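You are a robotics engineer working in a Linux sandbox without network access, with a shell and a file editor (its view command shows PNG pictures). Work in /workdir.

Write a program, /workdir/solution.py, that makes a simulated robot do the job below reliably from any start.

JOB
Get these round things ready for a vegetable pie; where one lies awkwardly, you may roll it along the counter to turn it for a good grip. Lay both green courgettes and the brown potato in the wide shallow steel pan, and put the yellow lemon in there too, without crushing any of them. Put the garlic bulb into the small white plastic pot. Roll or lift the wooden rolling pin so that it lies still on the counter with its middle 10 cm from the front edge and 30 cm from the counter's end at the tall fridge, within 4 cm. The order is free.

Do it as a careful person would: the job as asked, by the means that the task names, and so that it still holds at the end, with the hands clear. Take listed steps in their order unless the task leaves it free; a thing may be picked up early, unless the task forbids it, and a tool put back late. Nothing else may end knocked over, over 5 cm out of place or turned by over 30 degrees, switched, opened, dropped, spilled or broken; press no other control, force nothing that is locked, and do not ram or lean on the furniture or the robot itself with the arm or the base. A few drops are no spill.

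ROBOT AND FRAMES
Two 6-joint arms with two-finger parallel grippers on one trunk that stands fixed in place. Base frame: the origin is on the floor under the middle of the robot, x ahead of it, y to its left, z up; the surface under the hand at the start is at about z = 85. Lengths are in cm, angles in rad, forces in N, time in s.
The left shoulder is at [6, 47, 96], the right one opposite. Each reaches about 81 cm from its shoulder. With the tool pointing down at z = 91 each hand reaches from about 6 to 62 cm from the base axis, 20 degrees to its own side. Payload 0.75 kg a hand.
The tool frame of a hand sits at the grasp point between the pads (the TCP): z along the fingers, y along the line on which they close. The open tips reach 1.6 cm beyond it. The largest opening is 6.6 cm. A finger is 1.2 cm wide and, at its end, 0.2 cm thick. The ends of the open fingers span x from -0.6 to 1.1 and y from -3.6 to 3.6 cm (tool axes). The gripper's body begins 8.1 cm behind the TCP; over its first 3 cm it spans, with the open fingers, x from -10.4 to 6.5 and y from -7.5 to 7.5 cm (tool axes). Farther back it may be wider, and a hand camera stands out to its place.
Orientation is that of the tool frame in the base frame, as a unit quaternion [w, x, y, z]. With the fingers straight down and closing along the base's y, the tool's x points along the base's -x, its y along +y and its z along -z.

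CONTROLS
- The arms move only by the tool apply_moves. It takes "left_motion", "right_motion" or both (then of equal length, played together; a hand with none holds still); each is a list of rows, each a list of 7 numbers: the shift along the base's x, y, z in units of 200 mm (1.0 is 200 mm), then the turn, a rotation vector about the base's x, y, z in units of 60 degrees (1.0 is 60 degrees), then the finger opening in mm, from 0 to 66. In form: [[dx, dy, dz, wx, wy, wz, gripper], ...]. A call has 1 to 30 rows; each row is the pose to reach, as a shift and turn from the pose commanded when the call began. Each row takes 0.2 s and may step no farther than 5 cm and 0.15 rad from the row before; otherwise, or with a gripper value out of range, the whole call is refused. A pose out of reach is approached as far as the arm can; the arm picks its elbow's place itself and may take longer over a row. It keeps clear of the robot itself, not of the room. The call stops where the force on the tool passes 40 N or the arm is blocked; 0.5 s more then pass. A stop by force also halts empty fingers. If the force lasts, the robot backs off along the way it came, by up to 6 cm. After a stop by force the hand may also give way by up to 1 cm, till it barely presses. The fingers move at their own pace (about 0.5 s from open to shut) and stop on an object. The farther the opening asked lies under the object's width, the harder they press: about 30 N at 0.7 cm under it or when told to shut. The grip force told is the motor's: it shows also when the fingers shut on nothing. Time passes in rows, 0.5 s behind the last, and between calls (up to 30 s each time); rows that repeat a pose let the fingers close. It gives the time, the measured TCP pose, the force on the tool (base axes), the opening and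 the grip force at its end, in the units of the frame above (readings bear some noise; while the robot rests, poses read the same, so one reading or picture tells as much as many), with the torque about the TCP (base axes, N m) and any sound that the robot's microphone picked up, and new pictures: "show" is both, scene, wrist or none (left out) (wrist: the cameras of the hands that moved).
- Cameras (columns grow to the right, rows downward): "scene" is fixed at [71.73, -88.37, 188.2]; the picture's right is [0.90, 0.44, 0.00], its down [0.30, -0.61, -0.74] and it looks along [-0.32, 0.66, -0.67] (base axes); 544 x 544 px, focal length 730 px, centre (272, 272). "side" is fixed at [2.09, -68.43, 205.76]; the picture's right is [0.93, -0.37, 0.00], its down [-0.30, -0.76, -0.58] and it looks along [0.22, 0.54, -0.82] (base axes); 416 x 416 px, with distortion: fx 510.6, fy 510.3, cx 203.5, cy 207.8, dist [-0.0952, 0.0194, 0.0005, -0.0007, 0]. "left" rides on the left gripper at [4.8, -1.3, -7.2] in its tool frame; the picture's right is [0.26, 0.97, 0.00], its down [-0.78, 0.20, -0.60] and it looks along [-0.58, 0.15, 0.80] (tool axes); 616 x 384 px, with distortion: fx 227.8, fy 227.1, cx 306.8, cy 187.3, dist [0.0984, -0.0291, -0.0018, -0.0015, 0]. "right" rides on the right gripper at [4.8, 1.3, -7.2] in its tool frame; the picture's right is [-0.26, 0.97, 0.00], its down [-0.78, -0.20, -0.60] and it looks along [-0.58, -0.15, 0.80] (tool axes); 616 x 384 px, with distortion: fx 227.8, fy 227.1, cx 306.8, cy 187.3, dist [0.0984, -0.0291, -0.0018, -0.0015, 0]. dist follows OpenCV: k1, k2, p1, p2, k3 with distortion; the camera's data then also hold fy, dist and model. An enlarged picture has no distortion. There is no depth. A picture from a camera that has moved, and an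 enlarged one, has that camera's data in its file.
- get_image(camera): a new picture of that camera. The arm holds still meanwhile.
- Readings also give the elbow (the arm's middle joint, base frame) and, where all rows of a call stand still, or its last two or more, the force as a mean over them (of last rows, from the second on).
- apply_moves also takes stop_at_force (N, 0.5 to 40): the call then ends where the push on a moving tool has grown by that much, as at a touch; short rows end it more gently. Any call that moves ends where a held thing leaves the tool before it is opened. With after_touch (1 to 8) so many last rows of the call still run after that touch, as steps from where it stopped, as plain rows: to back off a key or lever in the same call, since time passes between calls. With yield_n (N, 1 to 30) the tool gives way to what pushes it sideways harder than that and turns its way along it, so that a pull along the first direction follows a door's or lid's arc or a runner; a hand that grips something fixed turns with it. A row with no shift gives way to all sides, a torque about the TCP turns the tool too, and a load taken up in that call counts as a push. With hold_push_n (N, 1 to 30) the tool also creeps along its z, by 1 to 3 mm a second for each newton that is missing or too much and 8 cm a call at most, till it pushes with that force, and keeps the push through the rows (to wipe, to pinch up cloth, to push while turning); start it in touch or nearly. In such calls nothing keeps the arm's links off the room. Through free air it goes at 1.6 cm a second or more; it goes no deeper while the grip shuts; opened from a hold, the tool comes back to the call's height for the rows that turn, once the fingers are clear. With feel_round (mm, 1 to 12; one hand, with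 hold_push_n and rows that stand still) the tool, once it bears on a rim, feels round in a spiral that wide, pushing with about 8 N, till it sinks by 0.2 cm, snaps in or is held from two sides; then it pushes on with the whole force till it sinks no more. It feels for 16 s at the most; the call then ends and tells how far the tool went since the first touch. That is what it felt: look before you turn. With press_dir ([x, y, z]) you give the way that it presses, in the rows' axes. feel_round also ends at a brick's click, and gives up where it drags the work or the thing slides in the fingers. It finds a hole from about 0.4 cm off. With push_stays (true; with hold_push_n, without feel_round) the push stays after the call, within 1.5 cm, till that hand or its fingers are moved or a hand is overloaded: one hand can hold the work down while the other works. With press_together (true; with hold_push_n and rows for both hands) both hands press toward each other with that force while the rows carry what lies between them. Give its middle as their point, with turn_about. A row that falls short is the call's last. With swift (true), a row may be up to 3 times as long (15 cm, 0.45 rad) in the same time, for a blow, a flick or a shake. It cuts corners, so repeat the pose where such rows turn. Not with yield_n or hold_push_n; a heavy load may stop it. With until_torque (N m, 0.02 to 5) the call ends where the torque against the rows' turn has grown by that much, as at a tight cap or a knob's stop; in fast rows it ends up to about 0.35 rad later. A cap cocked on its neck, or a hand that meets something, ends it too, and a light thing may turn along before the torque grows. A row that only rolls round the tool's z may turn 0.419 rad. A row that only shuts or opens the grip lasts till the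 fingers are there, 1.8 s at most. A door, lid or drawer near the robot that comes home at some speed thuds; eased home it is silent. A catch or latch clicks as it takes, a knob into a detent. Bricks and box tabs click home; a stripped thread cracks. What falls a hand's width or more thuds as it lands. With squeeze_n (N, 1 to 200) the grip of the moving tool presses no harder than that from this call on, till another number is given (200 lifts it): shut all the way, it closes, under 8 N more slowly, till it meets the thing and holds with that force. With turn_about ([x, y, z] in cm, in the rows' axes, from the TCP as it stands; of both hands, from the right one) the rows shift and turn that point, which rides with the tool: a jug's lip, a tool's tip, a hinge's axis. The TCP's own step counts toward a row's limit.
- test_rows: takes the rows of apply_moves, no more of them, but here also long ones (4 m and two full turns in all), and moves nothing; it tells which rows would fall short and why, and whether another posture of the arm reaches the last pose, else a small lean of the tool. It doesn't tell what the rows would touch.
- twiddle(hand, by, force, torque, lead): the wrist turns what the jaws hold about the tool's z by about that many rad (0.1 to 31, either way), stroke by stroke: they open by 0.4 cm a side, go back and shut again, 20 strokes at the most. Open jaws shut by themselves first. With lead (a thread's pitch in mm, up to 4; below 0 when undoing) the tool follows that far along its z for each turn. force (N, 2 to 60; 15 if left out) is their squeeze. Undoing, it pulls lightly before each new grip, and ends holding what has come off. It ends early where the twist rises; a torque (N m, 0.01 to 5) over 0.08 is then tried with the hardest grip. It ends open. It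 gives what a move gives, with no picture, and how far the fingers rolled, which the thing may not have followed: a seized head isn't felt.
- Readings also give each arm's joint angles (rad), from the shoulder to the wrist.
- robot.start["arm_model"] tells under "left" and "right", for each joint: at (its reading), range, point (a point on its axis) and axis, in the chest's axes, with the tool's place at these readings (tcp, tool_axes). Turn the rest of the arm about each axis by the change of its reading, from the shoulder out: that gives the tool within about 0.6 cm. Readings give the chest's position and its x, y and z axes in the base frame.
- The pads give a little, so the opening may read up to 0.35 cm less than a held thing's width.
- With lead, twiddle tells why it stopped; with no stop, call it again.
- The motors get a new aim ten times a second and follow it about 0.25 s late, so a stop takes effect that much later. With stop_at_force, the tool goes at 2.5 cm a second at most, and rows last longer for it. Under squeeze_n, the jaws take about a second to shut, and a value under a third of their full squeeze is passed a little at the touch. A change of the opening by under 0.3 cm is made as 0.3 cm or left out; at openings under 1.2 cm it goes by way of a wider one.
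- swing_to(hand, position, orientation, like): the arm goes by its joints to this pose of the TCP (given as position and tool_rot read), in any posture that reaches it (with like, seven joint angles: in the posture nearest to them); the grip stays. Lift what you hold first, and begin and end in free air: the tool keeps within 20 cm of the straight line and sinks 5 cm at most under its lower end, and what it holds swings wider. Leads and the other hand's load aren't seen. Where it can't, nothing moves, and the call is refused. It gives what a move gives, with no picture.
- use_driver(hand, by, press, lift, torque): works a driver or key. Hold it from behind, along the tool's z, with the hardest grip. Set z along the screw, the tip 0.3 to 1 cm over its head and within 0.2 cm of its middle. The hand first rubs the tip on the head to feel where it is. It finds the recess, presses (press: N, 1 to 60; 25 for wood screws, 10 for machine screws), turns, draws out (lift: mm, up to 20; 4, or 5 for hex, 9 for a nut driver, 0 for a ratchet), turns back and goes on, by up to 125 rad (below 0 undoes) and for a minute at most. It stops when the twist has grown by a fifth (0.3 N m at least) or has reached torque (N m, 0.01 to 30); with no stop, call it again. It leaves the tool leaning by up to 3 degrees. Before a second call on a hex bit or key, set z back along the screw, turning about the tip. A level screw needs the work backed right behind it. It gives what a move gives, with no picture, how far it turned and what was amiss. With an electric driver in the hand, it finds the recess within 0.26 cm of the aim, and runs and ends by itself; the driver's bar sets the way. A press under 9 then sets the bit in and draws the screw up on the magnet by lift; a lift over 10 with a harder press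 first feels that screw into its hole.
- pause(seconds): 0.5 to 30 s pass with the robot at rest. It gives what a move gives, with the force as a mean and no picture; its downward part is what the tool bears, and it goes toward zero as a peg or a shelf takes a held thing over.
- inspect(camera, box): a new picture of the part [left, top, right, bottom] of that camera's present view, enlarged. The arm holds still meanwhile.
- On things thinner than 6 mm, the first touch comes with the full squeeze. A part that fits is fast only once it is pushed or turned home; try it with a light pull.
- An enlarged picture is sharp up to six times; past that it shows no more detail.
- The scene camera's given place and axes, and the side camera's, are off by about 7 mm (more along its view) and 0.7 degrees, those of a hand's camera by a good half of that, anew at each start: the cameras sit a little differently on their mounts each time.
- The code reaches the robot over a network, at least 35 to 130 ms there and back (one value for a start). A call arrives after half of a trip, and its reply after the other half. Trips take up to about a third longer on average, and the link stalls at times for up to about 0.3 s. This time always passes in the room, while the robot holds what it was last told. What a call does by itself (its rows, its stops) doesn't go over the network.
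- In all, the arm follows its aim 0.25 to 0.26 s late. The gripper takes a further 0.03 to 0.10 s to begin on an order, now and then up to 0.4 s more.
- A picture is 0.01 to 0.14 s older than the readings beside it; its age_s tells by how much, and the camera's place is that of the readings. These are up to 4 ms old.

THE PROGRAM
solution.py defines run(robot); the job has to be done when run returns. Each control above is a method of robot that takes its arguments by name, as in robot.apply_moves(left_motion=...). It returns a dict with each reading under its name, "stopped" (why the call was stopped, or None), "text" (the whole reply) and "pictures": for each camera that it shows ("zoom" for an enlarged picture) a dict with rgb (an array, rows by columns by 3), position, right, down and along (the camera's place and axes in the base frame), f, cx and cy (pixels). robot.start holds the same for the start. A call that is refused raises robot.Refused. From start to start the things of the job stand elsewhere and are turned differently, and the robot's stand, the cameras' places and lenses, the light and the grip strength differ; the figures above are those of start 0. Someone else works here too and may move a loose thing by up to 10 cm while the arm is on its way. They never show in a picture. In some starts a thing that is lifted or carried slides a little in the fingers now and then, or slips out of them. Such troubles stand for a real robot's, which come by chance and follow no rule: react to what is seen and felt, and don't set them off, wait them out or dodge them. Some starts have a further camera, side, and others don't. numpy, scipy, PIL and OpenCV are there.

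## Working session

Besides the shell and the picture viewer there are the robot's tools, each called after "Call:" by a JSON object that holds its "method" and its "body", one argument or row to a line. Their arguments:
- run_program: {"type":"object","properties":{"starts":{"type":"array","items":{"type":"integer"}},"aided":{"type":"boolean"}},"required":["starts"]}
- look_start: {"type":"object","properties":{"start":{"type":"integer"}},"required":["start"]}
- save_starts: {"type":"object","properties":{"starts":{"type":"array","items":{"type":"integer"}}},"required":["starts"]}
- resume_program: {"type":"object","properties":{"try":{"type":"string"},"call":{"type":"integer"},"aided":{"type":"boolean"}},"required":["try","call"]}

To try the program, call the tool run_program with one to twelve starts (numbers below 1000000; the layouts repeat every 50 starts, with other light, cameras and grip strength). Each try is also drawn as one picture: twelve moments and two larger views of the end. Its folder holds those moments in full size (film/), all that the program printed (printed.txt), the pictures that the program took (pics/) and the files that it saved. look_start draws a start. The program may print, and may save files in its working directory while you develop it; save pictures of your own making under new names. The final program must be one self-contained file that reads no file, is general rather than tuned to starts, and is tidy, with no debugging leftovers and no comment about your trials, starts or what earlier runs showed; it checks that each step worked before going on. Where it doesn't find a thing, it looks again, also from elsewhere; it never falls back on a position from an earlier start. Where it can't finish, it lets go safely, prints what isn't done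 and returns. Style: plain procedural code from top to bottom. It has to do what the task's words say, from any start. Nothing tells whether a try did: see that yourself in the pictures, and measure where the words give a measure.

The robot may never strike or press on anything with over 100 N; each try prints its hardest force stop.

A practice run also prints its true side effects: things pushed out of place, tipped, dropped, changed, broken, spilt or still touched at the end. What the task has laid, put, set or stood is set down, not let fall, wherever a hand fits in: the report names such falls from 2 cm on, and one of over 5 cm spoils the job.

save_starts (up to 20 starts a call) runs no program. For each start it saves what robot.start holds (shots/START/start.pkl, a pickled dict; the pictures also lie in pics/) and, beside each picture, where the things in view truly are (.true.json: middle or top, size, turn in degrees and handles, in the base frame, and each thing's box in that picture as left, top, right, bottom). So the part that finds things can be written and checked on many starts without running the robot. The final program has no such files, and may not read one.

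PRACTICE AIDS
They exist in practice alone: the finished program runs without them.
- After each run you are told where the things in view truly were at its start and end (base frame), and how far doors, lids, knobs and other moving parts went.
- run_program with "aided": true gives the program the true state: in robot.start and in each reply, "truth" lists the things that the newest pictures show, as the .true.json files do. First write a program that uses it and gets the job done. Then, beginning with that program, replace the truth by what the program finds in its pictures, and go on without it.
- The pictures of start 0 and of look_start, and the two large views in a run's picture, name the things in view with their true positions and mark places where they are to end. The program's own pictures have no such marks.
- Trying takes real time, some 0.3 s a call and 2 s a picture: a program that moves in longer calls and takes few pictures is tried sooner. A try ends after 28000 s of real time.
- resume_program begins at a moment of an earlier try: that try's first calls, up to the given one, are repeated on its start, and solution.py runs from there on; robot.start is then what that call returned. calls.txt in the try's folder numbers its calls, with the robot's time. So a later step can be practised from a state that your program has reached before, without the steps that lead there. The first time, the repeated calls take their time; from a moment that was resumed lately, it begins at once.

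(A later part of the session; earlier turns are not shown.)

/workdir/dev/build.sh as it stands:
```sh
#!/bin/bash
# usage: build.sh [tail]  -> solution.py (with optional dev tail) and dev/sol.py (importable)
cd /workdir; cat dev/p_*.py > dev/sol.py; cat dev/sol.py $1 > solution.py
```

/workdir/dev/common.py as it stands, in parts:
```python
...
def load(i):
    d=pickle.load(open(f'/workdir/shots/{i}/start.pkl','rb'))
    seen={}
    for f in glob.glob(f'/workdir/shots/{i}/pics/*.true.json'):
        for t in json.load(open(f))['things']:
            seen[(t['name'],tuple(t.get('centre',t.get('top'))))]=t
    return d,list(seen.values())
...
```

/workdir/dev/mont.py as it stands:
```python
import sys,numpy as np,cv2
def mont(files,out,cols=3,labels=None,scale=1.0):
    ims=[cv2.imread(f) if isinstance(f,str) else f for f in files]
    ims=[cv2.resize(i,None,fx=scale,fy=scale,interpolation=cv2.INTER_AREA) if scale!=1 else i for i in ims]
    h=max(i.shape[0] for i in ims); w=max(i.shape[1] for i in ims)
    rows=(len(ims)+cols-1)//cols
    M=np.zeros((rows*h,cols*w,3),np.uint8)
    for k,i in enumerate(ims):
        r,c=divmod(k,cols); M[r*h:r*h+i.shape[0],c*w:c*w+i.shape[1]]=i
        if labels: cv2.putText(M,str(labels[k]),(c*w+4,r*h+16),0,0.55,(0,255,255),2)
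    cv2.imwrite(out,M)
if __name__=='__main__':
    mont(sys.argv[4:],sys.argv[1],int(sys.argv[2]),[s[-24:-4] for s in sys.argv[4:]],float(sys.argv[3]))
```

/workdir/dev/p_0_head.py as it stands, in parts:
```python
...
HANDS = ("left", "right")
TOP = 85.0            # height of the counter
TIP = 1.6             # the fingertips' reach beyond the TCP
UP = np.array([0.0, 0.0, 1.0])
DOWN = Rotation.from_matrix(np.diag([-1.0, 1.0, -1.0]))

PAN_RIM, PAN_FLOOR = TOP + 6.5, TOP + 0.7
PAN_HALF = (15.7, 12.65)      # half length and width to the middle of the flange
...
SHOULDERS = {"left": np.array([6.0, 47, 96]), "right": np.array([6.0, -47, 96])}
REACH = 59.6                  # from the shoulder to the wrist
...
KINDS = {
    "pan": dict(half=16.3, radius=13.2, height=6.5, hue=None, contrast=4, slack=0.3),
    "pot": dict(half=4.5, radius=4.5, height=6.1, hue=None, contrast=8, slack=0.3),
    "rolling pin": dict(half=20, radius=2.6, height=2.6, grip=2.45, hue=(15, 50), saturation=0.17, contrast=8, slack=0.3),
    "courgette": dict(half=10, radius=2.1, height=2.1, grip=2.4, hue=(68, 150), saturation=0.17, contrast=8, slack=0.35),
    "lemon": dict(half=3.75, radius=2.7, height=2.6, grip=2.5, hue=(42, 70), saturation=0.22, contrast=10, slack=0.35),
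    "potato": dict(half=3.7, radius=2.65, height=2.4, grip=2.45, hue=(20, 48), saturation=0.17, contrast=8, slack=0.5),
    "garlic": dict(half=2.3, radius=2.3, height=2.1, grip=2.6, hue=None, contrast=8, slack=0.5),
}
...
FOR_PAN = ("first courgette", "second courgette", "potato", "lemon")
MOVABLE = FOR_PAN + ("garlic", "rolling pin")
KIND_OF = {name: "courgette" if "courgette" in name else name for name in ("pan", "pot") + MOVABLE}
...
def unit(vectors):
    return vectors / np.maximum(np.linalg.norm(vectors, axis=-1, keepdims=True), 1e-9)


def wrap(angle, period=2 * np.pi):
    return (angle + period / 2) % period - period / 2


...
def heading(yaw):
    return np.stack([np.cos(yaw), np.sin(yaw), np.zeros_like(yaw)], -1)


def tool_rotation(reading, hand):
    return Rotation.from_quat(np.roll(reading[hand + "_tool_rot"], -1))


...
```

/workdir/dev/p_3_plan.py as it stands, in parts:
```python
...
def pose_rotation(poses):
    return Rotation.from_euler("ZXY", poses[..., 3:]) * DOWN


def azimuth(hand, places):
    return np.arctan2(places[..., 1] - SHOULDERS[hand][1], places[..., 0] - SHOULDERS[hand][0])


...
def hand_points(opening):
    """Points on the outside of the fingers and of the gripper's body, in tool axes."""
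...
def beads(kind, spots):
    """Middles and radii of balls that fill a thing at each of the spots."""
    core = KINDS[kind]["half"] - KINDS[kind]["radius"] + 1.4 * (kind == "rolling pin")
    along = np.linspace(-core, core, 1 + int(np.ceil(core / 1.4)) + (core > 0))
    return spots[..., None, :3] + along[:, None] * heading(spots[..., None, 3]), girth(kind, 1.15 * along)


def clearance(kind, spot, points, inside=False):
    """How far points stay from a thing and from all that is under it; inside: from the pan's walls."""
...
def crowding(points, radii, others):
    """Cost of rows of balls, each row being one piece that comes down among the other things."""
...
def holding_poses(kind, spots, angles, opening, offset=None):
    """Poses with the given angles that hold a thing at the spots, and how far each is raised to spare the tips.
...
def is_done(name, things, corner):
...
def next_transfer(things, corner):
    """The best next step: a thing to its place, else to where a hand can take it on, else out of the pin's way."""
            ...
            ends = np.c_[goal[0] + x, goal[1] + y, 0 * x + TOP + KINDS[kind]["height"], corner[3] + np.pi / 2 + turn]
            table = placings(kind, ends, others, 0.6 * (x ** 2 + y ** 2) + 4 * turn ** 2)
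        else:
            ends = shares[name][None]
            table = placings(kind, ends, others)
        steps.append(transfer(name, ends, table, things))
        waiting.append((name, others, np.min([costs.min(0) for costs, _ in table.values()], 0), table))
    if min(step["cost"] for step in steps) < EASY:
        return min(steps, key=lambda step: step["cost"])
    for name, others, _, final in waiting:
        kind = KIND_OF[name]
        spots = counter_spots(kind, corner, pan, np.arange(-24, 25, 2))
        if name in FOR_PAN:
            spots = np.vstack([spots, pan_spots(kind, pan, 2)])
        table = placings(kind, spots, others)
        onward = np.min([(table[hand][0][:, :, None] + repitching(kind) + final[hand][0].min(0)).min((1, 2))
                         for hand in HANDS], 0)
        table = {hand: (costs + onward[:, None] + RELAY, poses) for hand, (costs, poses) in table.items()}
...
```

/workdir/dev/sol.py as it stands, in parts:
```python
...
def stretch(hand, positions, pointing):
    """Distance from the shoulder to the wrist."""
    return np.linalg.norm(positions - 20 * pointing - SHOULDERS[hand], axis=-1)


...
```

View /workdir/dev/a.jpg

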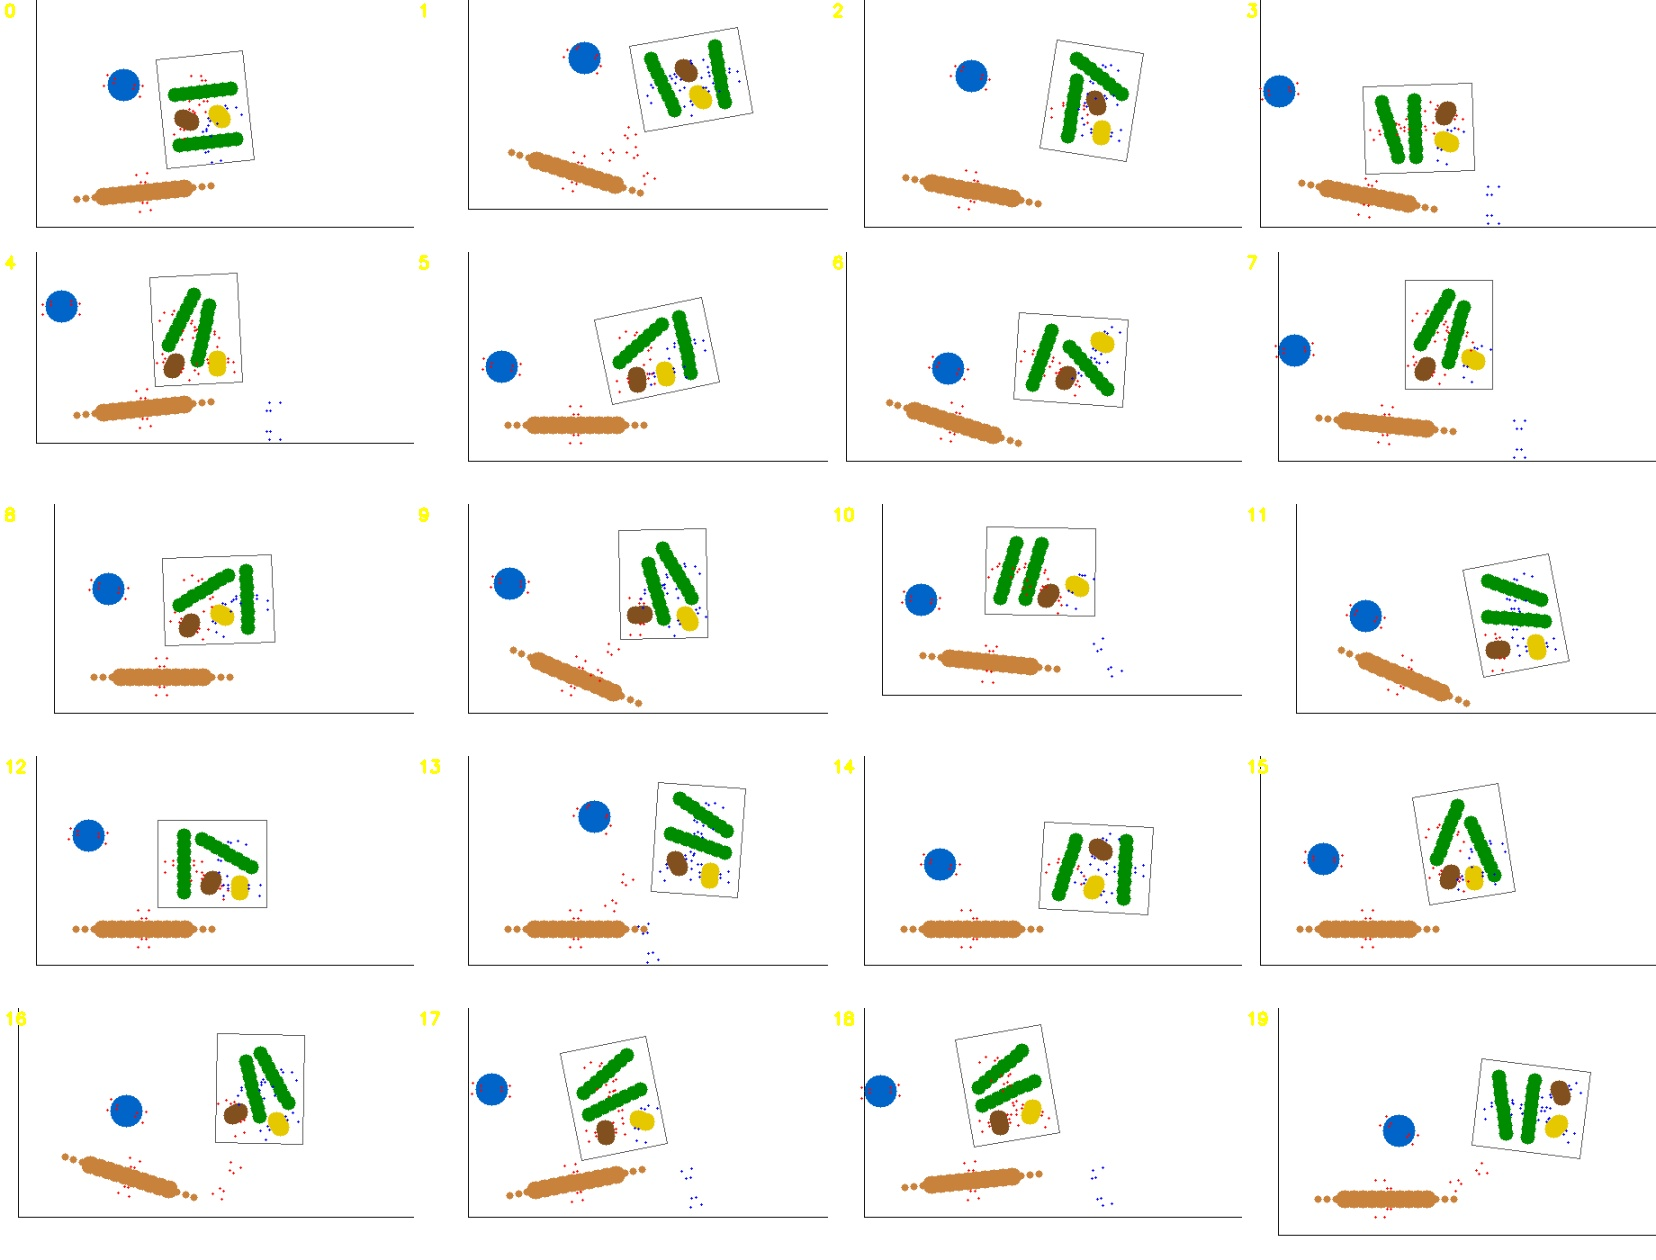

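```bash
cd /workdir && cat > dev/p_4_move.py <<'E'


# ---------------------------------------------------------------- moving the arms

def hand_pose(job, hand):
    return np.r_[job.reading[hand + "_position"], (tool_rotation(job.reading, hand) * DOWN.inv()).as_euler("ZXY")]


def lifted(pose, rise):
    return pose + [0, 0, rise, 0, 0, 0]


def backed_off(pose, distance):
    return np.r_[pose[:3] + pose_rotation(pose).apply([0, 0, -distance]), pose[3:]]


def within_reach(hand, poses):
    """The poses, drawn in toward the shoulder where the arm is too short for them."""
    wrist = poses[..., :3] + pose_rotation(poses).apply([0, 0, -20]) - SHOULDERS[hand]
    excess = np.linalg.norm(wrist[..., :2], axis=-1) - np.sqrt((REACH + 0.2) ** 2 - wrist[..., 2] ** 2)
    drawn = poses.copy()
    drawn[..., :2] -= unit(wrist[..., :2]) * np.maximum(excess, 0)[..., None]
    return drawn


def swing(hand, start, end, step):
    """Poses from start to end that swing about the shoulder, start and stop softly, and lie a row apart."""
    ends = np.array([start, end], float)
    bearing = azimuth(hand, ends)
    polar = np.c_[bearing, np.linalg.norm(ends[:, :2] - SHOULDERS[hand][:2], axis=1), ends[:, 2],
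                  wrap(ends[:, 3] - bearing), ends[:, 4:]]
    for count in range(2, 200):
        speeds = np.minimum(np.minimum(np.arange(1, count + 1), np.arange(count, 0, -1)), 3)
        rows = polar[0] + (polar[1] - polar[0]) * np.r_[0, np.cumsum(speeds)][:, None] / speeds.sum()
        poses = np.c_[SHOULDERS[hand][:2] + rows[:, 1:2] * heading(rows[:, 0])[:, :2], rows[:, 2],
                      rows[:, 0] + rows[:, 3], rows[:, 4:]]
        poses[1:] = within_reach(hand, poses[1:])
        turns = pose_rotation(poses)
        if (np.linalg.norm(np.diff(poses[:, :3], axis=0), axis=1).max() < step
                and (turns[1:] * turns[:-1].inv()).magnitude().max() < min(0.05 * step, 0.14)):
            break
    return poses


def move(job, hand, pose, step=4.0, show="none"):
    """Moves a hand to a pose, counted from where it has truly got to. False if it was stopped."""
    poses = swing(hand, hand_pose(job, hand), pose, step)
    for first in range(0, len(poses) - 1, 22):
        part = poses[first:first + 23]
        turns = pose_rotation(part)
        rows = np.c_[(part[1:, :3] - part[0, :3]) / 20, (turns[1:] * turns[0].inv()).as_rotvec() / np.radians(60),
                     np.full(len(part) - 1, 10 * job.opening[hand])]
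        last = first + len(part) == len(poses)
        job.reading = job.robot.apply_moves(**{hand + "_motion": rows.tolist()}, show=show if last else "none")
        if job.reading["stopped"]:
            return False
    return True


def set_fingers(job, hand, opening, **options):
    """Opens or shuts the fingers and gives the opening that they come to."""
    job.opening[hand] = float(np.clip(opening, 0, 6.6))
    rows = [[0] * 6 + [10 * job.opening[hand]]] * 3
    job.reading = job.robot.apply_moves(**{hand + "_motion": rows}, show="none", **options)
    return job.reading[hand + "_opening"]


def park(job, hand):
    """Takes a hand up and back to where it hides nothing from the scene camera."""
    side = np.sign(SHOULDERS[hand][1])
    pose = hand_pose(job, hand)
    if pose[2] < CLEAR - 1.5:
        move(job, hand, lifted(pose, CLEAR - pose[2]), 2.5)
    job.opening[hand] = 6.6
    for _ in range(3):
        if move(job, hand, np.array([7, 26 * side, 112, -side * np.pi / 2, 0, 0])):
            break
E
cat > dev/p_6_act.py <<'E'


# ---------------------------------------------------------------- taking and setting down

def others_than(name, things):
    return [(KIND_OF[other], spot) for other, spot in things.items() if other != name]


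def is_holding(job, hand, kind):
    return job.reading[hand + "_opening"] > 2 * KINDS[kind]["radius"] - 1.5


def pose_on(kind, spot, like, opening, offset=None):
    """The pose that holds a thing at the spot, with the tilt of a planned pose."""
    angles = like[3:] + [0 if kind == "garlic" else wrap(spot[3] - like[3], np.pi), 0, 0]
    return holding_poses(kind, spot[None], angles[None], opening, offset)[0][0]


def take(job, name, hand, grasp):
    """Comes down on a thing, checking by the hand's camera where it is, and grips it. True if it is held."""
    kind, others = KIND_OF[name], others_than(name, job.things)
    for opening in np.linspace(6.6, min(2 * KINDS[kind]["radius"] + 1, 6.6), 4):
        points = grasp[:3] + pose_rotation(grasp).apply(hand_points(opening))
        if crowding(points[None], 0, others)[0] < 0.5:
            break
    job.opening[hand] = opening
    for distance in (12, 4.5):
        if not move(job, hand, backed_off(grasp, distance), 4 if distance > 5 else 2, "wrist"):
            return False
        if not look_closely(job, name, hand):
            return False
        grasp = pose_on(kind, job.things[name], grasp, opening)
    for distance in (3, 1.2, 0):
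        if not move(job, hand, backed_off(grasp, distance), 1):
            return False
    set_fingers(job, hand, 0, squeeze_n=KINDS[kind]["squeeze"])
    return is_holding(job, hand, kind)


def carrying_rise(job, name, hand, start, end, offset):
    """The least of a few heights over the higher of two poses at which hand and thing pass over all else."""
    kind = KIND_OF[name]
    for height in (TOP + 7, TOP + 10, CLEAR, CLEAR + 2):
        poses = swing(hand, lifted(start, height - start[2]), lifted(end, height - end[2]), 2)
        axes = pose_rotation(poses).as_matrix()
        middles, radii = beads(kind, np.c_[poses[:, :3] + axes @ offset, poses[:, 3]])
        fingers = poses[:, None, :3] + hand_points(6) @ axes.transpose(0, 2, 1)
        points, radii = np.hstack([middles, fingers]), np.r_[radii, np.zeros(fingers.shape[1])]
        if all((clearance(other, spot, points) - radii).min() > 3 for other, spot in others_than(name, job.things)):
            break
    return height


def carry(job, name, hand, end, offset):
    """Lifts the held thing and brings it over a pose. False if it is lost or the arm is stopped."""
    start = hand_pose(job, hand)
    height = carrying_rise(job, name, hand, start, end, offset)
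    return (move(job, hand, lifted(start, height + 1 - start[2]), 2)
            and move(job, hand, lifted(end, height - end[2]), 2.5, "wrist") and is_holding(job, hand, KIND_OF[name]))


def lower(job, hand, pose):
    """Comes straight down to a pose in short steps that each make up for the last. True if it got there."""
    for rise in (6, 3, 1.2, 0):
        if hand_pose(job, hand)[2] > pose[2] + rise + 0.2 and not move(job, hand, lifted(pose, rise), 1):
            break
    return hand_pose(job, hand)[2] < pose[2] + 1.2


def let_go(job, hand, gap):
    """Opens the fingers by gap and draws them back along their own line."""
    set_fingers(job, hand, job.reading[hand + "_opening"] + gap)
    move(job, hand, backed_off(hand_pose(job, hand), 7), 1.5, "wrist")


def do_transfer(job, name, hand, grasp, release, spot, **_):
    kind = KIND_OF[name]
    if not take(job, name, hand, grasp):
        let_go(job, hand, 0 if job.opening[hand] else 6.6)
        return False
    grasp = hand_pose(job, hand)
    offset = pose_rotation(grasp).inv().apply(job.things[name][:3] - grasp[:3]) * [1, 0, 1]
    into_pot = np.array_equal(spot, job.things["pot"])
    if not into_pot:
        release = pose_on(kind, spot, release, job.reading[hand + "_opening"] + 1, offset)
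    arrived = carry(job, name, hand, release, offset) and lower(job, hand, release)
    let_go(job, hand, 0.5 if into_pot else 1.0)
    if arrived:
        job.things[name] = spot.copy()
    return arrived
E
cat > dev/tail_truth.py <<'E'


import pickle, time
class Spy:
    def __init__(s,r): s.r=r; s.log=[]; s.tag=''; s.start=r.start; s.Refused=r.Refused; s.T={}; s.keep('start',r.start,{})
    def keep(s,n,r,k):
        r=dict(r); r['tag']=s.tag; r['call']=n; r['args']=k; r['want']=getattr(s,'want',None)
        r['pictures']={c:dict(v,rgb=cv2.imencode('.png',v['rgb'])[1]) for c,v in r.get('pictures',{}).items()}; s.log.append(r)
    def __getattr__(s,n):
        def f(**k):
            r=getattr(s.r,n)(**k); s.keep(n,r,k)
            if r.get('stopped'): print('STOP',len(s.log)-1,s.tag,r['stopped'][:150])
            return r
        return f
_move=move
def move(job,hand,pose,*a,**k):
    job.robot.want=(hand,within_reach(hand,np.array(pose,float))); r=_move(job,hand,pose,*a,**k); job.robot.want=None; return r
NAMES={'wide steel pan':'pan','deli pot':'pot','unpeeled potato':'potato'}
def absorb(job,T):
    for t in T:
        n=NAMES.get(t['name'],t['name'])
        if n=='courgette':
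            if 'first courgette' not in job.things: n='first courgette'
            elif 'second courgette' not in job.things: n='second courgette'
            else: n=min(FOR_PAN[:2],key=lambda m:np.linalg.norm(job.things[m][:2]-t['centre'][:2]))
        if n in KIND_OF: job.things[n]=np.r_[t['centre'][:2],t['centre'][2] if n in MOVABLE else 85+KINDS[n]['height'],np.radians(t['yaw'])]
        if n=='cooled counter top': job.corner=np.array([t['top'][0]-41,t['top'][1]+95,85,0.])
def look_closely(job,name,hand):
    absorb(job,job.reading['truth']); return True
def run(robot):
    from types import SimpleNamespace
    robot=Spy(robot); job=SimpleNamespace(robot=robot,reading=robot.start,opening=dict(left=6.6,right=6.6),things={})
    try:
        for h in HANDS[::-1]: park(job,h)
        for k in range(12):
            robot.tag='survey'; absorb(job,robot.get_image(camera='scene')['truth'])
            if all(is_done(n,job.things,job.corner) for n in MOVABLE): break
            st=next_transfer(job.things,job.corner); robot.tag=st['name']; robot.log[-1]['step']=st; robot.log[-1]['things']=dict(job.things)
            ok=do_transfer(job,**st); print(len(robot.log),st['name'],st['hand'],'relay'*st.get('relay',0),round(st['cost'],1),ok)
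            robot.tag='park'; park(job,st['hand'])
    finally: pickle.dump(robot.log,open('log.pkl','wb'))
E
python3 - <<'E'
s=open('/workdir/dev/p_0_head.py').read()
s=s.replace('''TIP = 1.6 ''','''CLEAR = TOP + 13      # a height of the TCP that is clear of all things
TIP = 1.6 ''')
for k,g in(('height=2.6, grip=2.45,',30),('height=2.1, grip=2.4,',18),('grip=2.5,',15),('height=2.4, grip=2.45,',15),('grip=2.6,',12)):
    assert k in s; s=s.replace(k,k+f' squeeze={g},')
open('/workdir/dev/p_0_head.py','w').write(s)
s=open('/workdir/dev/p_3_plan.py').read()
s=s.replace('''        return min(steps, key=lambda step: step["cost"])
    for''','''        return min(steps, key=lambda step: step["cost"] + 4 * (step["name"] == "rolling pin"))
    for''')
open('/workdir/dev/p_3_plan.py','w').write(s)
E
dev/build.sh dev/tail_truth.py; python3 -c "import solution"
```

```text
(no output)
```

Call:
{"method": "run_program", "body": {
  "starts": [0,1],
  "aided": true
}}

```text
start 0: the program crashed; ended at 401 s after 160 calls; force stops 1, the hardest at 40 N; side effects: courgette was let fall 3 cm into its place; picture: runs/004_start0/film.png
truly, at the start (base frame, cm): courgette middle [46.2, -14.9, 87.1], turned -159.0 degrees; wide steel pan middle [52.5, 8.1, 88.2], turned -174.0 degrees; courgette middle [43.0, 31.4, 87.1], turned 0.0 degrees; unpeeled potato middle [35.8, 41.1, 87.4], turned 18.0 degrees; garlic middle [29.1, 48.8, 87.1], turned -93.0 degrees; deli pot middle [59.4, 30.6, 88.1], turned -86.0 degrees; lemon middle [37.2, -31.2, 87.6], turned -159.0 degrees; rolling pin middle [23.6, 5.0, 87.6], turned 86.0 degrees; cooled counter top top [61.0, -40.0, 85.0], turned -90.0 degrees; burger bun middle [68.7, 40.6, 87.1]
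truly, at the end (base frame, cm): courgette middle [43.2, 6.5, 87.1], turned -83.0 degrees; wide steel pan middle [52.1, 7.3, 88.2], turned -175.0 degrees; courgette middle [58.8, 8.5, 87.1], turned -80.0 degrees; unpeeled potato middle [49.3, 12.5, 87.8], turned -118.0 degrees; garlic middle [60.4, 31.0, 87.4], turned -65.0 degrees; deli pot middle [59.4, 30.6, 88.1], turned -86.0 degrees; lemon middle [52.7, 3.2, 87.9], turned -166.0 degrees; rolling pin middle [23.6, 5.0, 87.6], turned 86.0 degrees; cooled counter top top [61.0, -40.0, 85.0], turned -90.0 degrees
truly, parts that move: top cold drawer slides from 0 (shut) to 460 (open) mm: 0 at the start, 0 to 0 on the way, 0 at the end
18 garlic left  0.1 True
35 potato left  0.1 False
STOP 46 second courgette stopped in row 7 (left hand): the force on the tool passed its limit at 40 N (the readings are from after the stop); the commanded pose is now the mea
49 second courgette left  2.2 False
65 lemon right  2.6 True
82 first courgette right  3.2 False
93 first courgette right  3.2 False
104 first courgette right  3.2 False
115 first courgette right  3.2 False
126 first courgette right  3.2 False
137 first courgette right  3.2 False
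148 first courgette right  3.2 False
159 first courgette right  3.2 False
Traceback (most recent call last):
  File "solution.py", line 896, in run
    finally: pickle.dump(robot.log,open('log.pkl','wb'))
             ~~~~~~~~~~~^^^^^^^^^^^^^^^^^^^^^^^^^^^^^^^^
AttributeError: Can't get local object 'Spy.__getattr__.<locals>.f'

start 1: the program crashed; ended at 371 s after 161 calls; force stops 4, the hardest at 40 N; side effects: unpeeled potato was let fall 4 cm into its place; picture: runs/004_start1/film.png
truly, at the start (base frame, cm): courgette middle [55.0, -40.1, 87.1], turned 2.0 degrees; wide steel pan middle [60.9, -12.0, 88.2], turned 100.0 degrees; courgette middle [46.0, 10.8, 87.1], turned -178.0 degrees; unpeeled potato middle [29.1, 27.2, 87.4], turned -76.0 degrees; garlic middle [46.5, 31.7, 87.1], turned 51.0 degrees; deli pot middle [67.0, 17.7, 88.1], turned -19.0 degrees; lemon middle [30.5, -34.3, 87.6], turned -76.0 degrees; rolling pin middle [31.1, -7.7, 87.6], turned 89.0 degrees; cooled counter top top [66.0, -45.0, 85.0], turned -90.0 degrees
truly, at the end (base frame, cm): courgette middle [62.5, -20.0, 87.5], turned 11.0 degrees; wide steel pan middle [60.9, -12.0, 88.2], turned 100.0 degrees; courgette middle [60.0, -5.0, 87.1], turned 25.0 degrees; unpeeled potato middle [65.3, -10.0, 87.8], turned -172.0 degrees; garlic middle [65.5, 18.1, 87.1], turned -40.0 degrees; deli pot middle [66.6, 17.2, 88.1], turned -23.0 degrees; lemon middle [57.3, -15.2, 87.9], turned -138.0 degrees; rolling pin middle [35.8, 20.1, 87.6], turned 71.0 degrees; cooled counter top top [66.0, -45.0, 85.0], turned -90.0 degrees
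truly, parts that move: middle counter door turns from 0 (shut) to 105 (open) degrees: 0 at the start, 0 to 0 on the way, 0 at the end; top cold drawer slides from 0 (shut) to 460 (open) mm: 0 at the start, 0 to 0 on the way, 0 at the end
18 lemon right  0.4 True
35 first courgette right  1.8 True
52 garlic left  2.6 True
STOP 63 rolling pin stopped in row 3 (left hand): the force on the tool passed its limit at 40 N (the readings are from after the stop); the commanded pose is now the mea
66 rolling pin left  1.3 False
STOP 75 rolling pin stopped in row 4 (left hand): the force on the tool passed its limit at 40 N (the readings are from after the stop); the commanded pose is now the mea
78 rolling pin left  1.0 False
94 rolling pin left  0.9 True
111 second courgette left relay 5.0 False
128 second courgette right  3.1 True
145 potato left relay 6.3 True
STOP 156 potato stopped in row 5 (right hand): the force on the tool passed its limit at 40 N (the readings are from after the stop); the commanded pose is now the me
STOP 158 potato stopped in row 4 (right hand): the force on the tool passed its limit at 40 N (the readings are from after the stop); the commanded pose is now the me
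159 potato right  4.1 False
Traceback (most recent call last):
  File "solution.py", line 896, in run
    finally: pickle.dump(robot.log,open('log.pkl','wb'))
             ~~~~~~~~~~~^^^^^^^^^^^^^^^^^^^^^^^^^^^^^^^^
AttributeError: Can't get local object 'Spy.__getattr__.<locals>.f'
```

```bash
cd /workdir && sed -i "s/def __init__(s,r): s.r=r;/def __init__(s,r): s.want=None; s.r=r;/" dev/tail_truth.py && sed -i 's/TOP + 6.5, TOP + 0.7/TOP + 6.5, TOP + 0.4/' dev/p_0_head.py && dev/build.sh dev/tail_truth.py; sed -n 1,6p runs/004_start0/calls.txt | cut -c1-300; grep -i stop runs/004_start0/calls.txt | cut -c1-400; ls runs/004_start0/pics | wc -l
```

```text
1 3.5 s apply_moves
2 6.9 s apply_moves
3 6.9 s get_image
4 18.2 s apply_moves
5 20.0 s apply_moves
6 20.9 s apply_moves
114
```

View /workdir/runs/004_start0/film.png

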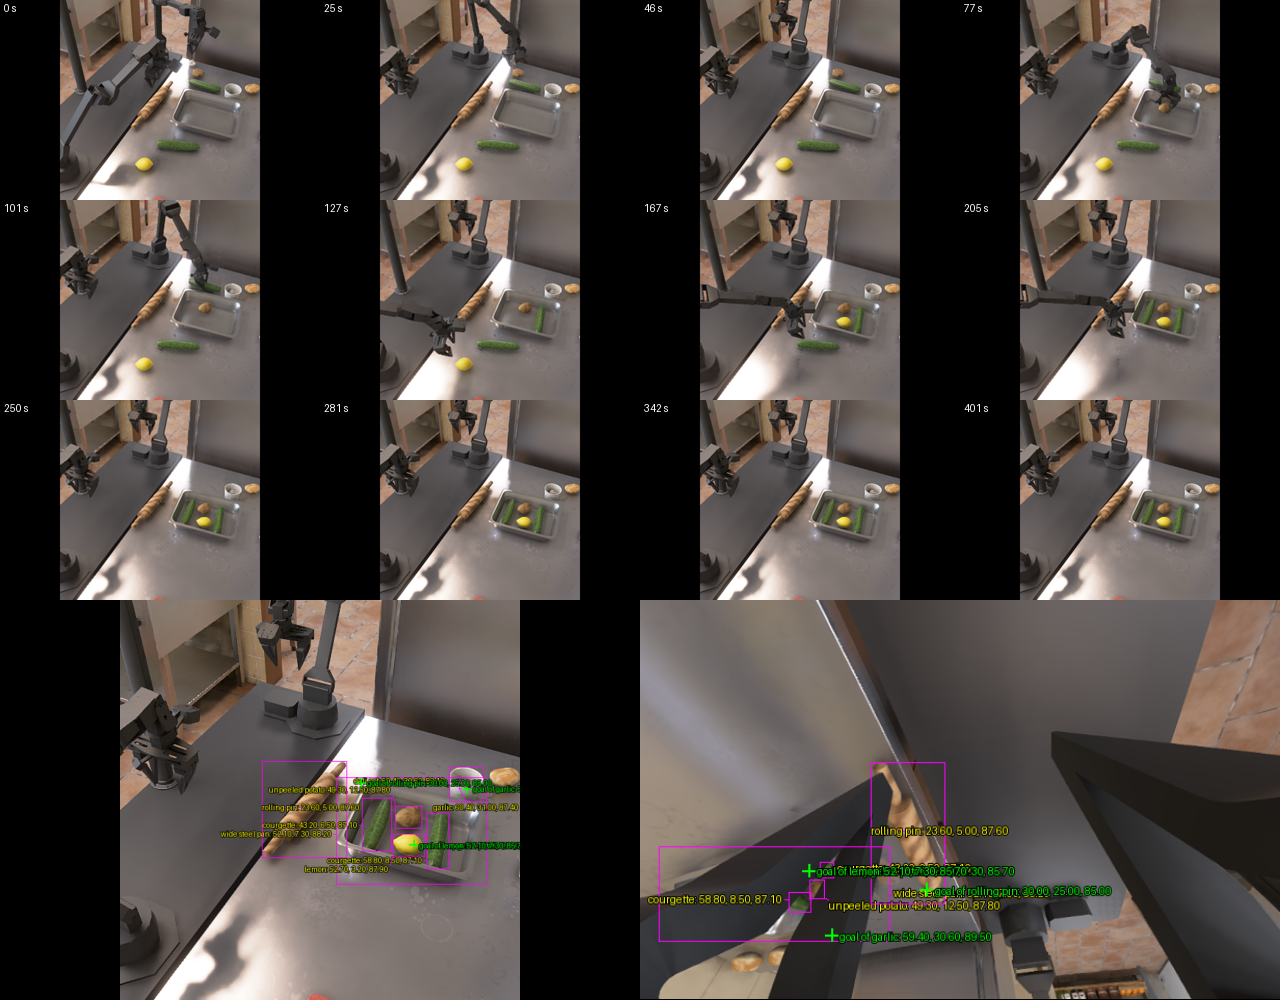

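Call:
{"method": "run_program", "body": {
  "starts": [0,1],
  "aided": true
}}

```text
start 0: the program ran to its end; ended at 369 s after 147 calls; force stops 1, the hardest at 40 N; side effects: courgette was dropped, not set down; courgette was let fall 6 cm into its place; picture: runs/005_start0/film.png
truly, at the start (base frame, cm): courgette middle [46.2, -14.9, 87.1], turned -159.0 degrees; wide steel pan middle [52.5, 8.1, 88.2], turned -174.0 degrees; courgette middle [43.0, 31.4, 87.1], turned 0.0 degrees; unpeeled potato middle [35.8, 41.1, 87.4], turned 18.0 degrees; garlic middle [29.1, 48.8, 87.1], turned -93.0 degrees; deli pot middle [59.4, 30.6, 88.1], turned -86.0 degrees; lemon middle [37.2, -31.2, 87.6], turned -159.0 degrees; rolling pin middle [23.6, 5.0, 87.6], turned 86.0 degrees; cooled counter top top [61.0, -40.0, 85.0], turned -90.0 degrees; burger bun middle [68.7, 40.6, 87.1]
truly, at the end (base frame, cm): courgette middle [46.2, -14.9, 87.1], turned -159.0 degrees; wide steel pan middle [52.5, 8.1, 88.2], turned -174.0 degrees; courgette middle [48.7, 7.2, 87.1], turned -71.0 degrees; unpeeled potato middle [42.8, 11.2, 87.8], turned -27.0 degrees; garlic middle [60.3, 30.4, 87.5], turned -64.0 degrees; deli pot middle [59.6, 30.6, 88.1], turned -87.0 degrees; lemon middle [37.2, -31.2, 87.6], turned -159.0 degrees; rolling pin middle [23.6, 5.0, 87.6], turned 86.0 degrees; cooled counter top top [61.0, -40.0, 85.0], turned -90.0 degrees
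truly, parts that move: top cold drawer slides from 0 (shut) to 460 (open) mm: 0 at the start, 0 to 0 on the way, 0 at the end
18 garlic left  0.1 True
34 potato left  0.1 True
STOP 45 second courgette stopped in row 4 (left hand): the force on the tool passed its limit at 40 N (the readings are from after the stop); the commanded pose is now the mea
48 second courgette left  1.1 False
58 second courgette left  1.3 False
69 second courgette left  1.3 False
80 second courgette left  1.3 False
91 second courgette left  1.3 False
102 second courgette left  1.3 False
113 second courgette left  1.3 False
124 second courgette left  1.3 False
135 second courgette left  1.3 False
146 second courgette left  1.3 False

start 1: the program ran to its end; ended at 399 s after 170 calls; force stops 3, the hardest at 40 N; side effects: courgette was dropped, not set down; courgette was let fall 8 cm into its place; picture: runs/005_start1/film.png
truly, at the start (base frame, cm): courgette middle [55.0, -40.1, 87.1], turned 2.0 degrees; wide steel pan middle [60.9, -12.0, 88.2], turned 100.0 degrees; courgette middle [46.0, 10.8, 87.1], turned -178.0 degrees; unpeeled potato middle [29.1, 27.2, 87.4], turned -76.0 degrees; garlic middle [46.5, 31.7, 87.1], turned 51.0 degrees; deli pot middle [67.0, 17.7, 88.1], turned -19.0 degrees; lemon middle [30.5, -34.3, 87.6], turned -76.0 degrees; rolling pin middle [31.1, -7.7, 87.6], turned 89.0 degrees; cooled counter top top [66.0, -45.0, 85.0], turned -90.0 degrees
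truly, at the end (base frame, cm): courgette middle [62.4, -20.1, 87.5], turned 10.0 degrees; wide steel pan middle [60.9, -12.0, 88.2], turned 100.0 degrees; courgette middle [60.7, -6.2, 87.1], turned 24.0 degrees; unpeeled potato middle [29.1, 27.2, 87.4], turned -76.0 degrees; garlic middle [67.4, 16.7, 87.4], turned 118.0 degrees; deli pot middle [66.5, 17.2, 88.1], turned -23.0 degrees; lemon middle [57.3, -15.1, 87.9], turned -140.0 degrees; rolling pin middle [35.1, 20.1, 87.5], turned 72.0 degrees; cooled counter top top [66.0, -45.0, 85.0], turned -90.0 degrees
truly, parts that move: middle counter door turns from 0 (shut) to 105 (open) degrees: 0 at the start, 0 to 0 on the way, 0 at the end; top cold drawer slides from 0 (shut) to 460 (open) mm: 0 at the start, 0 to 0 on the way, 0 at the end
18 lemon right  0.4 True
35 first courgette right  1.9 True
52 garlic left  2.6 True
STOP 63 rolling pin stopped in row 4 (left hand): the force on the tool passed its limit at 40 N (the readings are from after the stop); the commanded pose is now the mea
66 rolling pin left  1.3 False
83 rolling pin left  0.9 True
100 second courgette left relay 5.0 True
STOP 111 second courgette stopped in row 6 (right hand): the force on the tool passed its limit at 40 N (the readings are from after the stop); the commanded pose is now the me
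STOP 113 second courgette stopped in row 4 (right hand): the force on the tool passed its limit at 40 N (the readings are from after the stop); the commanded pose is now the me
114 second courgette right  2.9 False
125 second courgette right  4.4 False
136 second courgette right  4.4 False
147 second courgette right  4.4 False
158 second courgette right  4.4 False
169 second courgette right  4.4 False
```

```bash
cd /workdir && cat > dev/t_log.py <<'E'
import sys; sys.path.insert(0,'/workdir/dev')
from common import *
import sol as S
from types import SimpleNamespace as NS
np.set_printoptions(precision=1,suppress=True,linewidth=200)
L=pickle.load(open(f'runs/{sys.argv[1]}/log.pkl','rb'))
for a in sys.argv[2:]:
  lo,hi=map(int,a.split('-'))
  for i in range(lo,min(hi+1,len(L))):
    r=L[i]
    if r['call']!='apply_moves': print(i,r['call'],r['tag']); continue
    h='left' if 'left_motion' in r['args'] else 'right'; p=S.hand_pose(NS(reading=r),h); rows=np.array(r['args'][h+'_motion'])
    far=S.stretch(h,p[:3],S.pose_rotation(p).apply([0,0,1]))
    e=(p-r['want'][1]) if r['want'] is not None else None
    print(i,r['tag'][:6],h[0],len(rows),'d',rows[-1,:3]*20,'at',p[:3],np.degrees(p[3:]).round(),f'far {far:.1f}','err',*( (e[:3],np.degrees(S.wrap(e[3:]))) if e is not None else ''),'F',np.round(r[h+'_contact_force']),'op',r[h+'_opening'],r[h+'_finger_force'],'STOP' if r['stopped'] else '',r.get('sound','') or '')
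E
python3 dev/t_log.py 005_start0 4-47; python3 -c "
import pickle
L=pickle.load(open('runs/005_start0/log.pkl','rb')); print(L[45]['text'][:900])"
```

```text
4 garlic l 12 d [ 22.2  23.  -12.6] at [ 29.  49. 100.] [-49.   0.  -0.] far 33.2 err [-0.3  0.4  0.4] [-0.8  0.  -0.4] F [ 1. -1.  8.] op 6.6 0.0  
5 garlic l 6 d [ 0.3 -0.4 -7.9] at [29.4 48.7 92.2] [-48.   0.  -0.] far 28.4 err [0.2 0.1 0.1] [ 0.4  0.2 -0.4] F [2. 0. 8.] op 6.6 0.2  
6 garlic l 2 d [-0.2 -0.1 -1.6] at [29.3 48.5 90.6] [-48.  -0.   0.] far 27.6 err [-0.  -0.1  0. ] [-0.  -0.2  0.2] F [2. 0. 7.] op 6.6 0.0  
7 garlic l 2 d [ 0.   0.1 -1.8] at [29.3 48.6 88.8] [-48.  -0.   0.] far 26.7 err [ 0. -0. -0.] [-0.  -0.2  0.2] F [ 2. -1.  8.] op 6.6 0.1  
8 garlic l 2 d [-0.   0.  -1.2] at [29.2 48.7 87.6] [-48.   0.  -0.] far 25.9 err [-0.   0.1  0. ] [-0.   0.3 -0.2] F [ 2. -2.  8.] op 6.6 0.1  
9 garlic l 3 d [0. 0. 0.] at [29.2 48.8 87.5] [-48.   0.  -0.] far 25.9 err F [-0.  0.  9.] op 4.61 10.3  
10 garlic l 8 d [ 0.   0.  11.5] at [29.  48.7 97.9] [-48.  -1.   1.] far 32.2 err [-0.3 -0.1 -1.1] [ 0.  -1.5  1.2] F [  1.  -1. -10.] op 4.61 10.2  
11 garlic l 18 d [ 30.8 -18.2   0.1] at [59.7 30.7 98.1] [-17.   1.  -6.] far 58.5 err [-0.   0.2  0.1] [-0.3  1.2  0.2] F [-32.  10. -10.] op 4.61 10.6  
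12 garlic l 4 d [ 0.  -0.2 -2.1] at [60.  30.3 95.7] [-17.   0.  -6.] far 58.0 err [ 0.2 -0.2 -0.3] [0.2 0.4 0.1] F [16. -6.  6.] op 4.61 9.9  
13 garlic l 4 d [-0.2  0.2 -2.7] at [59.5 30.5 91.7] [-17.   0.  -4.] far 56.7 err [-0.2 -0.  -1.2] [0.3 0.1 1.3] F [ 28. -10.   3.] op 4.61 10.2  
14 garlic l 2 d [ 0.2  0.  -0.6] at [59.6 30.6 90.6] [-17.  -0.  -5.] far 56.1 err [-0.2  0.1 -0.5] [-0.3 -0.2  0.5] F [ 30. -10.   1.] op 4.61 10.6  
15 garlic l 2 d [ 0.2 -0.1 -0.7] at [59.9 30.6 90.5] [-17.   0.  -6.] far 56.0 err [0.1 0.1 0.6] [ 0.   0.  -0.5] F [25. -6.  1.] op 4.61 10.3  
16 garlic l 3 d [0. 0. 0.] at [59.9 30.6 90.4] [-17.   0.  -6.] far 55.9 err F [26. -8.  1.] op 5.11 0.1  
17 garlic l 7 d [-0.8  0.2  7. ] at [59.3 30.7 96.6] [-17.   0.  -6.] far 57.6 err [ 0.2 -0.1 -0.7] [ 0.  -0.   0.9] F [ -3.   1. -10.] op 5.11 0.0  
18 park l 21 d [-52.3  -4.7  15.4] at [  7.3  25.5 114.8] [-90.  -0.  -2.] far 43.9 err [ 0.3 -0.5  2.8] [ 0.3 -0.  -2.4] F [  1. -11.   8.] op 6.6 0.0  
19 get_image survey
20 potato l 16 d [ 28.7  15.6 -15.3] at [35.6 41.7 99.9] [17.  0. -1.] far 38.3 err [-0.4  0.5  0.5] [-0.8  0.1 -0.7] F [ 2. -2.  7.] op 6.6 0.2  
21 potato l 6 d [ 0.4 -0.5 -8. ] at [36.2 41.1 92. ] [18.  0. -0.] far 34.6 err [ 0.1 -0.   0.1] [ 0.3  0.1 -0.2] F [3. 1. 6.] op 6.6 0.1  
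22 potato l 2 d [-0.1  0.  -1.6] at [36.1 41.1 90.5] [18.  0. -0.] far 33.9 err [ 0.1 -0.1  0. ] [ 0.3  0.1 -0.2] F [ 3. -1.  7.] op 6.6 0.0  
23 potato l 2 d [-0.1  0.1 -1.8] at [36.  41.2 88.6] [18.  0.  0.] far 33.2 err [-0. -0. -0.] [-0.3  0.2  0.3] F [ 3. -2.  7.] op 6.6 0.1  
24 potato l 2 d [ 0.   0.  -1.2] at [36.  41.2 87.4] [18. -0.  0.] far 32.7 err [-0.   0.1 -0.1] [ 0.1 -0.2  0.3] F [ 4. -1.  7.] op 6.6 0.2  
25 potato l 3 d [0. 0. 0.] at [36.  41.2 87.2] [18. -0.  0.] far 32.5 err F [-1. -1.  3.] op 5.66 13.8  
26 potato l 8 d [ 0.   0.  11.8] at [35.7 41.4 97.7] [18.  1.  2.] far 37.9 err [-0.3  0.1 -1.3] [0.  1.1 2. ] F [ -2.  -1. -11.] op 5.62 14.7  
27 potato l 17 d [  7.7 -30.3   0.3] at [43.6 11.3 98.6] [-24.  -1.  -1.] far 56.1 err [0.2 0.3 0.6] [ 0.5 -0.7 -1.2] F [-20.  19. -11.] op 5.62 14.5  
28 potato l 7 d [-0.2 -0.3 -5. ] at [43.4 10.9 93.8] [-24.  -0.   0.] far 55.0 err [ 0.  -0.2  0.2] [-0.2 -0.4  0. ] F [-8.  8. -2.] op 5.62 14.8  
29 potato l 6 d [-0.   0.2 -3.2] at [43.5 10.9 90.9] [-24.  -0.  -0.] far 54.0 err [ 0.1 -0.1  0.3] [-0.2 -0.1 -0.2] F [ 4. -4.  5.] op 5.62 14.6  
30 potato l 4 d [-0.1  0.1 -2.1] at [43.4 11.2 88.8] [-24.  -0.  -0.] far 53.2 err [-0.   0.1 -0. ] [ 0.3 -0.  -0.5] F [ 5. -5.  6.] op 5.62 14.2  
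31 potato l 2 d [ 0.  -0.1 -1.2] at [43.2 11.2 87.5] [-24.   0.   1.] far 53.2 err [-0.2  0.1 -0.1] [-0.   0.4  0.5] F [-8.  8.  4.] op 5.62 14.5  
32 potato l 3 d [0. 0. 0.] at [43.2 11.1 87.4] [-24.   0.   1.] far 53.2 err F [-8.  8.  3.] op 6.6 0.1  
33 potato l 7 d [ 0.1 -0.1  7. ] at [43.3 11.  92.1] [-24.   1.   3.] far 55.3 err [ 0.  -0.1 -2.2] [-0.   0.8  2.3] F [-2.  3. -8.] op 6.6 0.0  
34 park l 4 d [0.  0.  5.9] at [43.4 10.9 98.2] [-24.   1.   3.] far 57.4 err [ 0.1 -0.1  0.2] [ 0.  -0.2 -0.4] F [ -4.   4. -10.] op 6.6 0.1  
35 park l 15 d [-36.4  15.1  13.8] at [  7.3  25.5 114.3] [-90.  -1.  -2.] far 43.6 err [ 0.3 -0.5  2.3] [ 0.5 -1.1 -2.1] F [  2. -10.   9.] op 6.6 0.1  
36 get_image survey
37 second l 14 d [ 33.4   5.9 -15.1] at [40.  32.  99.1] [ -1.   1. -12.] far 40.4 err [-0.7  0.6 -0.1] [-0.8  0.5  0.3] F [-12.   5.  -2.] op 6.6 0.1  
38 second l 6 d [ 2.3 -0.6 -7.2] at [42.7 31.2 92.3] [  0.  -0. -13.] far 39.1 err [ 0.5 -0.2  0.4] [ 0.2 -0.5 -1. ] F [ 3. -2.  8.] op 6.6 0.1  
39 second l 2 d [-0.1  0.2 -1.9] at [42.6 31.4 90.4] [  0.   0. -12.] far 38.7 err [0.1 0.1 0. ] [0.  0.2 0.2] F [ 2. -2.  6.] op 6.6 0.1  
40 second l 2 d [ 0.3 -0.1 -1.8] at [42.9 31.3 88.6] [  0.  -0. -12.] far 38.3 err [ 0.  -0.1 -0. ] [ 0.3 -0.  -0.1] F [ 3. -2.  6.] op 6.6 0.0  
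41 second l 2 d [ 0.2  0.1 -1.2] at [43.1 31.4 87.5] [ -0.   0. -12.] far 38.1 err [-0.1  0.1  0. ] [-0.2  0.1  0.1] F [ 3. -2.  7.] op 6.6 0.1  
42 second l 3 d [0. 0. 0.] at [43.2 31.6 87.4] [ -0.   0. -12.] far 38.0 err F [-5.  2.  4.] op 3.79 16.5  
43 second l 8 d [ 0.   0.  11.6] at [42.9 31.7 96.8] [-0.  1. -9.] far 42.5 err [-0.3  0.1 -2.2] [0.1 1.2 2.9] F [ -1.  -0. -13.] op 3.77 16.4  
44 second l 13 d [  7.7 -24.    1.2] at [51.1  7.9 99. ] [-68.  -2. -13.] far 60.3 err [0.5 0.1 1. ] [ 0.6 -2.3 -1.5] F [-22.  18. -10.] op 3.77 16.1  
45 second l 8 d [-0.5 -0.1 -5.2] at [50.8  7.8 95.8] [-69.  -3. -11.] far 59.8 err [0.2 0.1 2. ] [ 0.3 -3.2  0.5] F [-19.  13.  -8.] op 3.77 16.9 STOP 
46 second l 3 d [0. 0. 0.] at [50.8  7.8 95.6] [-69.  -3. -12.] far 59.7 err F [ 19. -15.   6.] op 4.78 0.1  
47 second l 8 d [-1.5  2.5  6.8] at [ 49.6   9.9 101.2] [-69.  -4. -10.] far 60.1 err [ 0.3 -0.3 -1.2] [-0.  -0.8  1.1] F [-0.  0. -8.] op 4.78 0.0  
time: 108.8
left_position: [50.79, 7.82, 95.8]
left_tool_rot: [0.067, 0.559, 0.823, -0.079]
left_contact_force: [-18.6, 13.2, -7.6]
left_torque: [-0.15, -0.34, 0.04]
left_opening: 3.77
left_finger_force: 16.9
left_joint angles: [0.67, 0.885, 0.0, 0.52, 0.147, 1.59, -0.51]
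left_elbow: [27.19, 30.21, 110.4]
right_position: [6.98, -26.12, 112.81]
right_tool_rot: [-0.009, -0.707, 0.707, 0.009]
right_contact_force: [0.1, -0.1, -0.6]
right_torque: [-0.05, 0.02, 0.0]
right_opening: 6.6
right_finger_force: 0.0
right_joint angles: [1.499, -0.466, 0.0, 1.791, 0.026, 1.819, -0.065]
right_elbow: [5.41, -55.11, 125.5]
left joints allow a turn about the tool's z of: [2.443, -3.491]
chest position: [-0.01, -0.01, 95.98]
chest axes: [[1.0, 0.0, 0.0], [0.0, 1.0, 0.0], [0.0, 0.0, 1.0]]
stops so far: 1, the hardest at 40 N
stopped in row 4 (left hand): the force on the tool passed its limit at 40 N (the re
```

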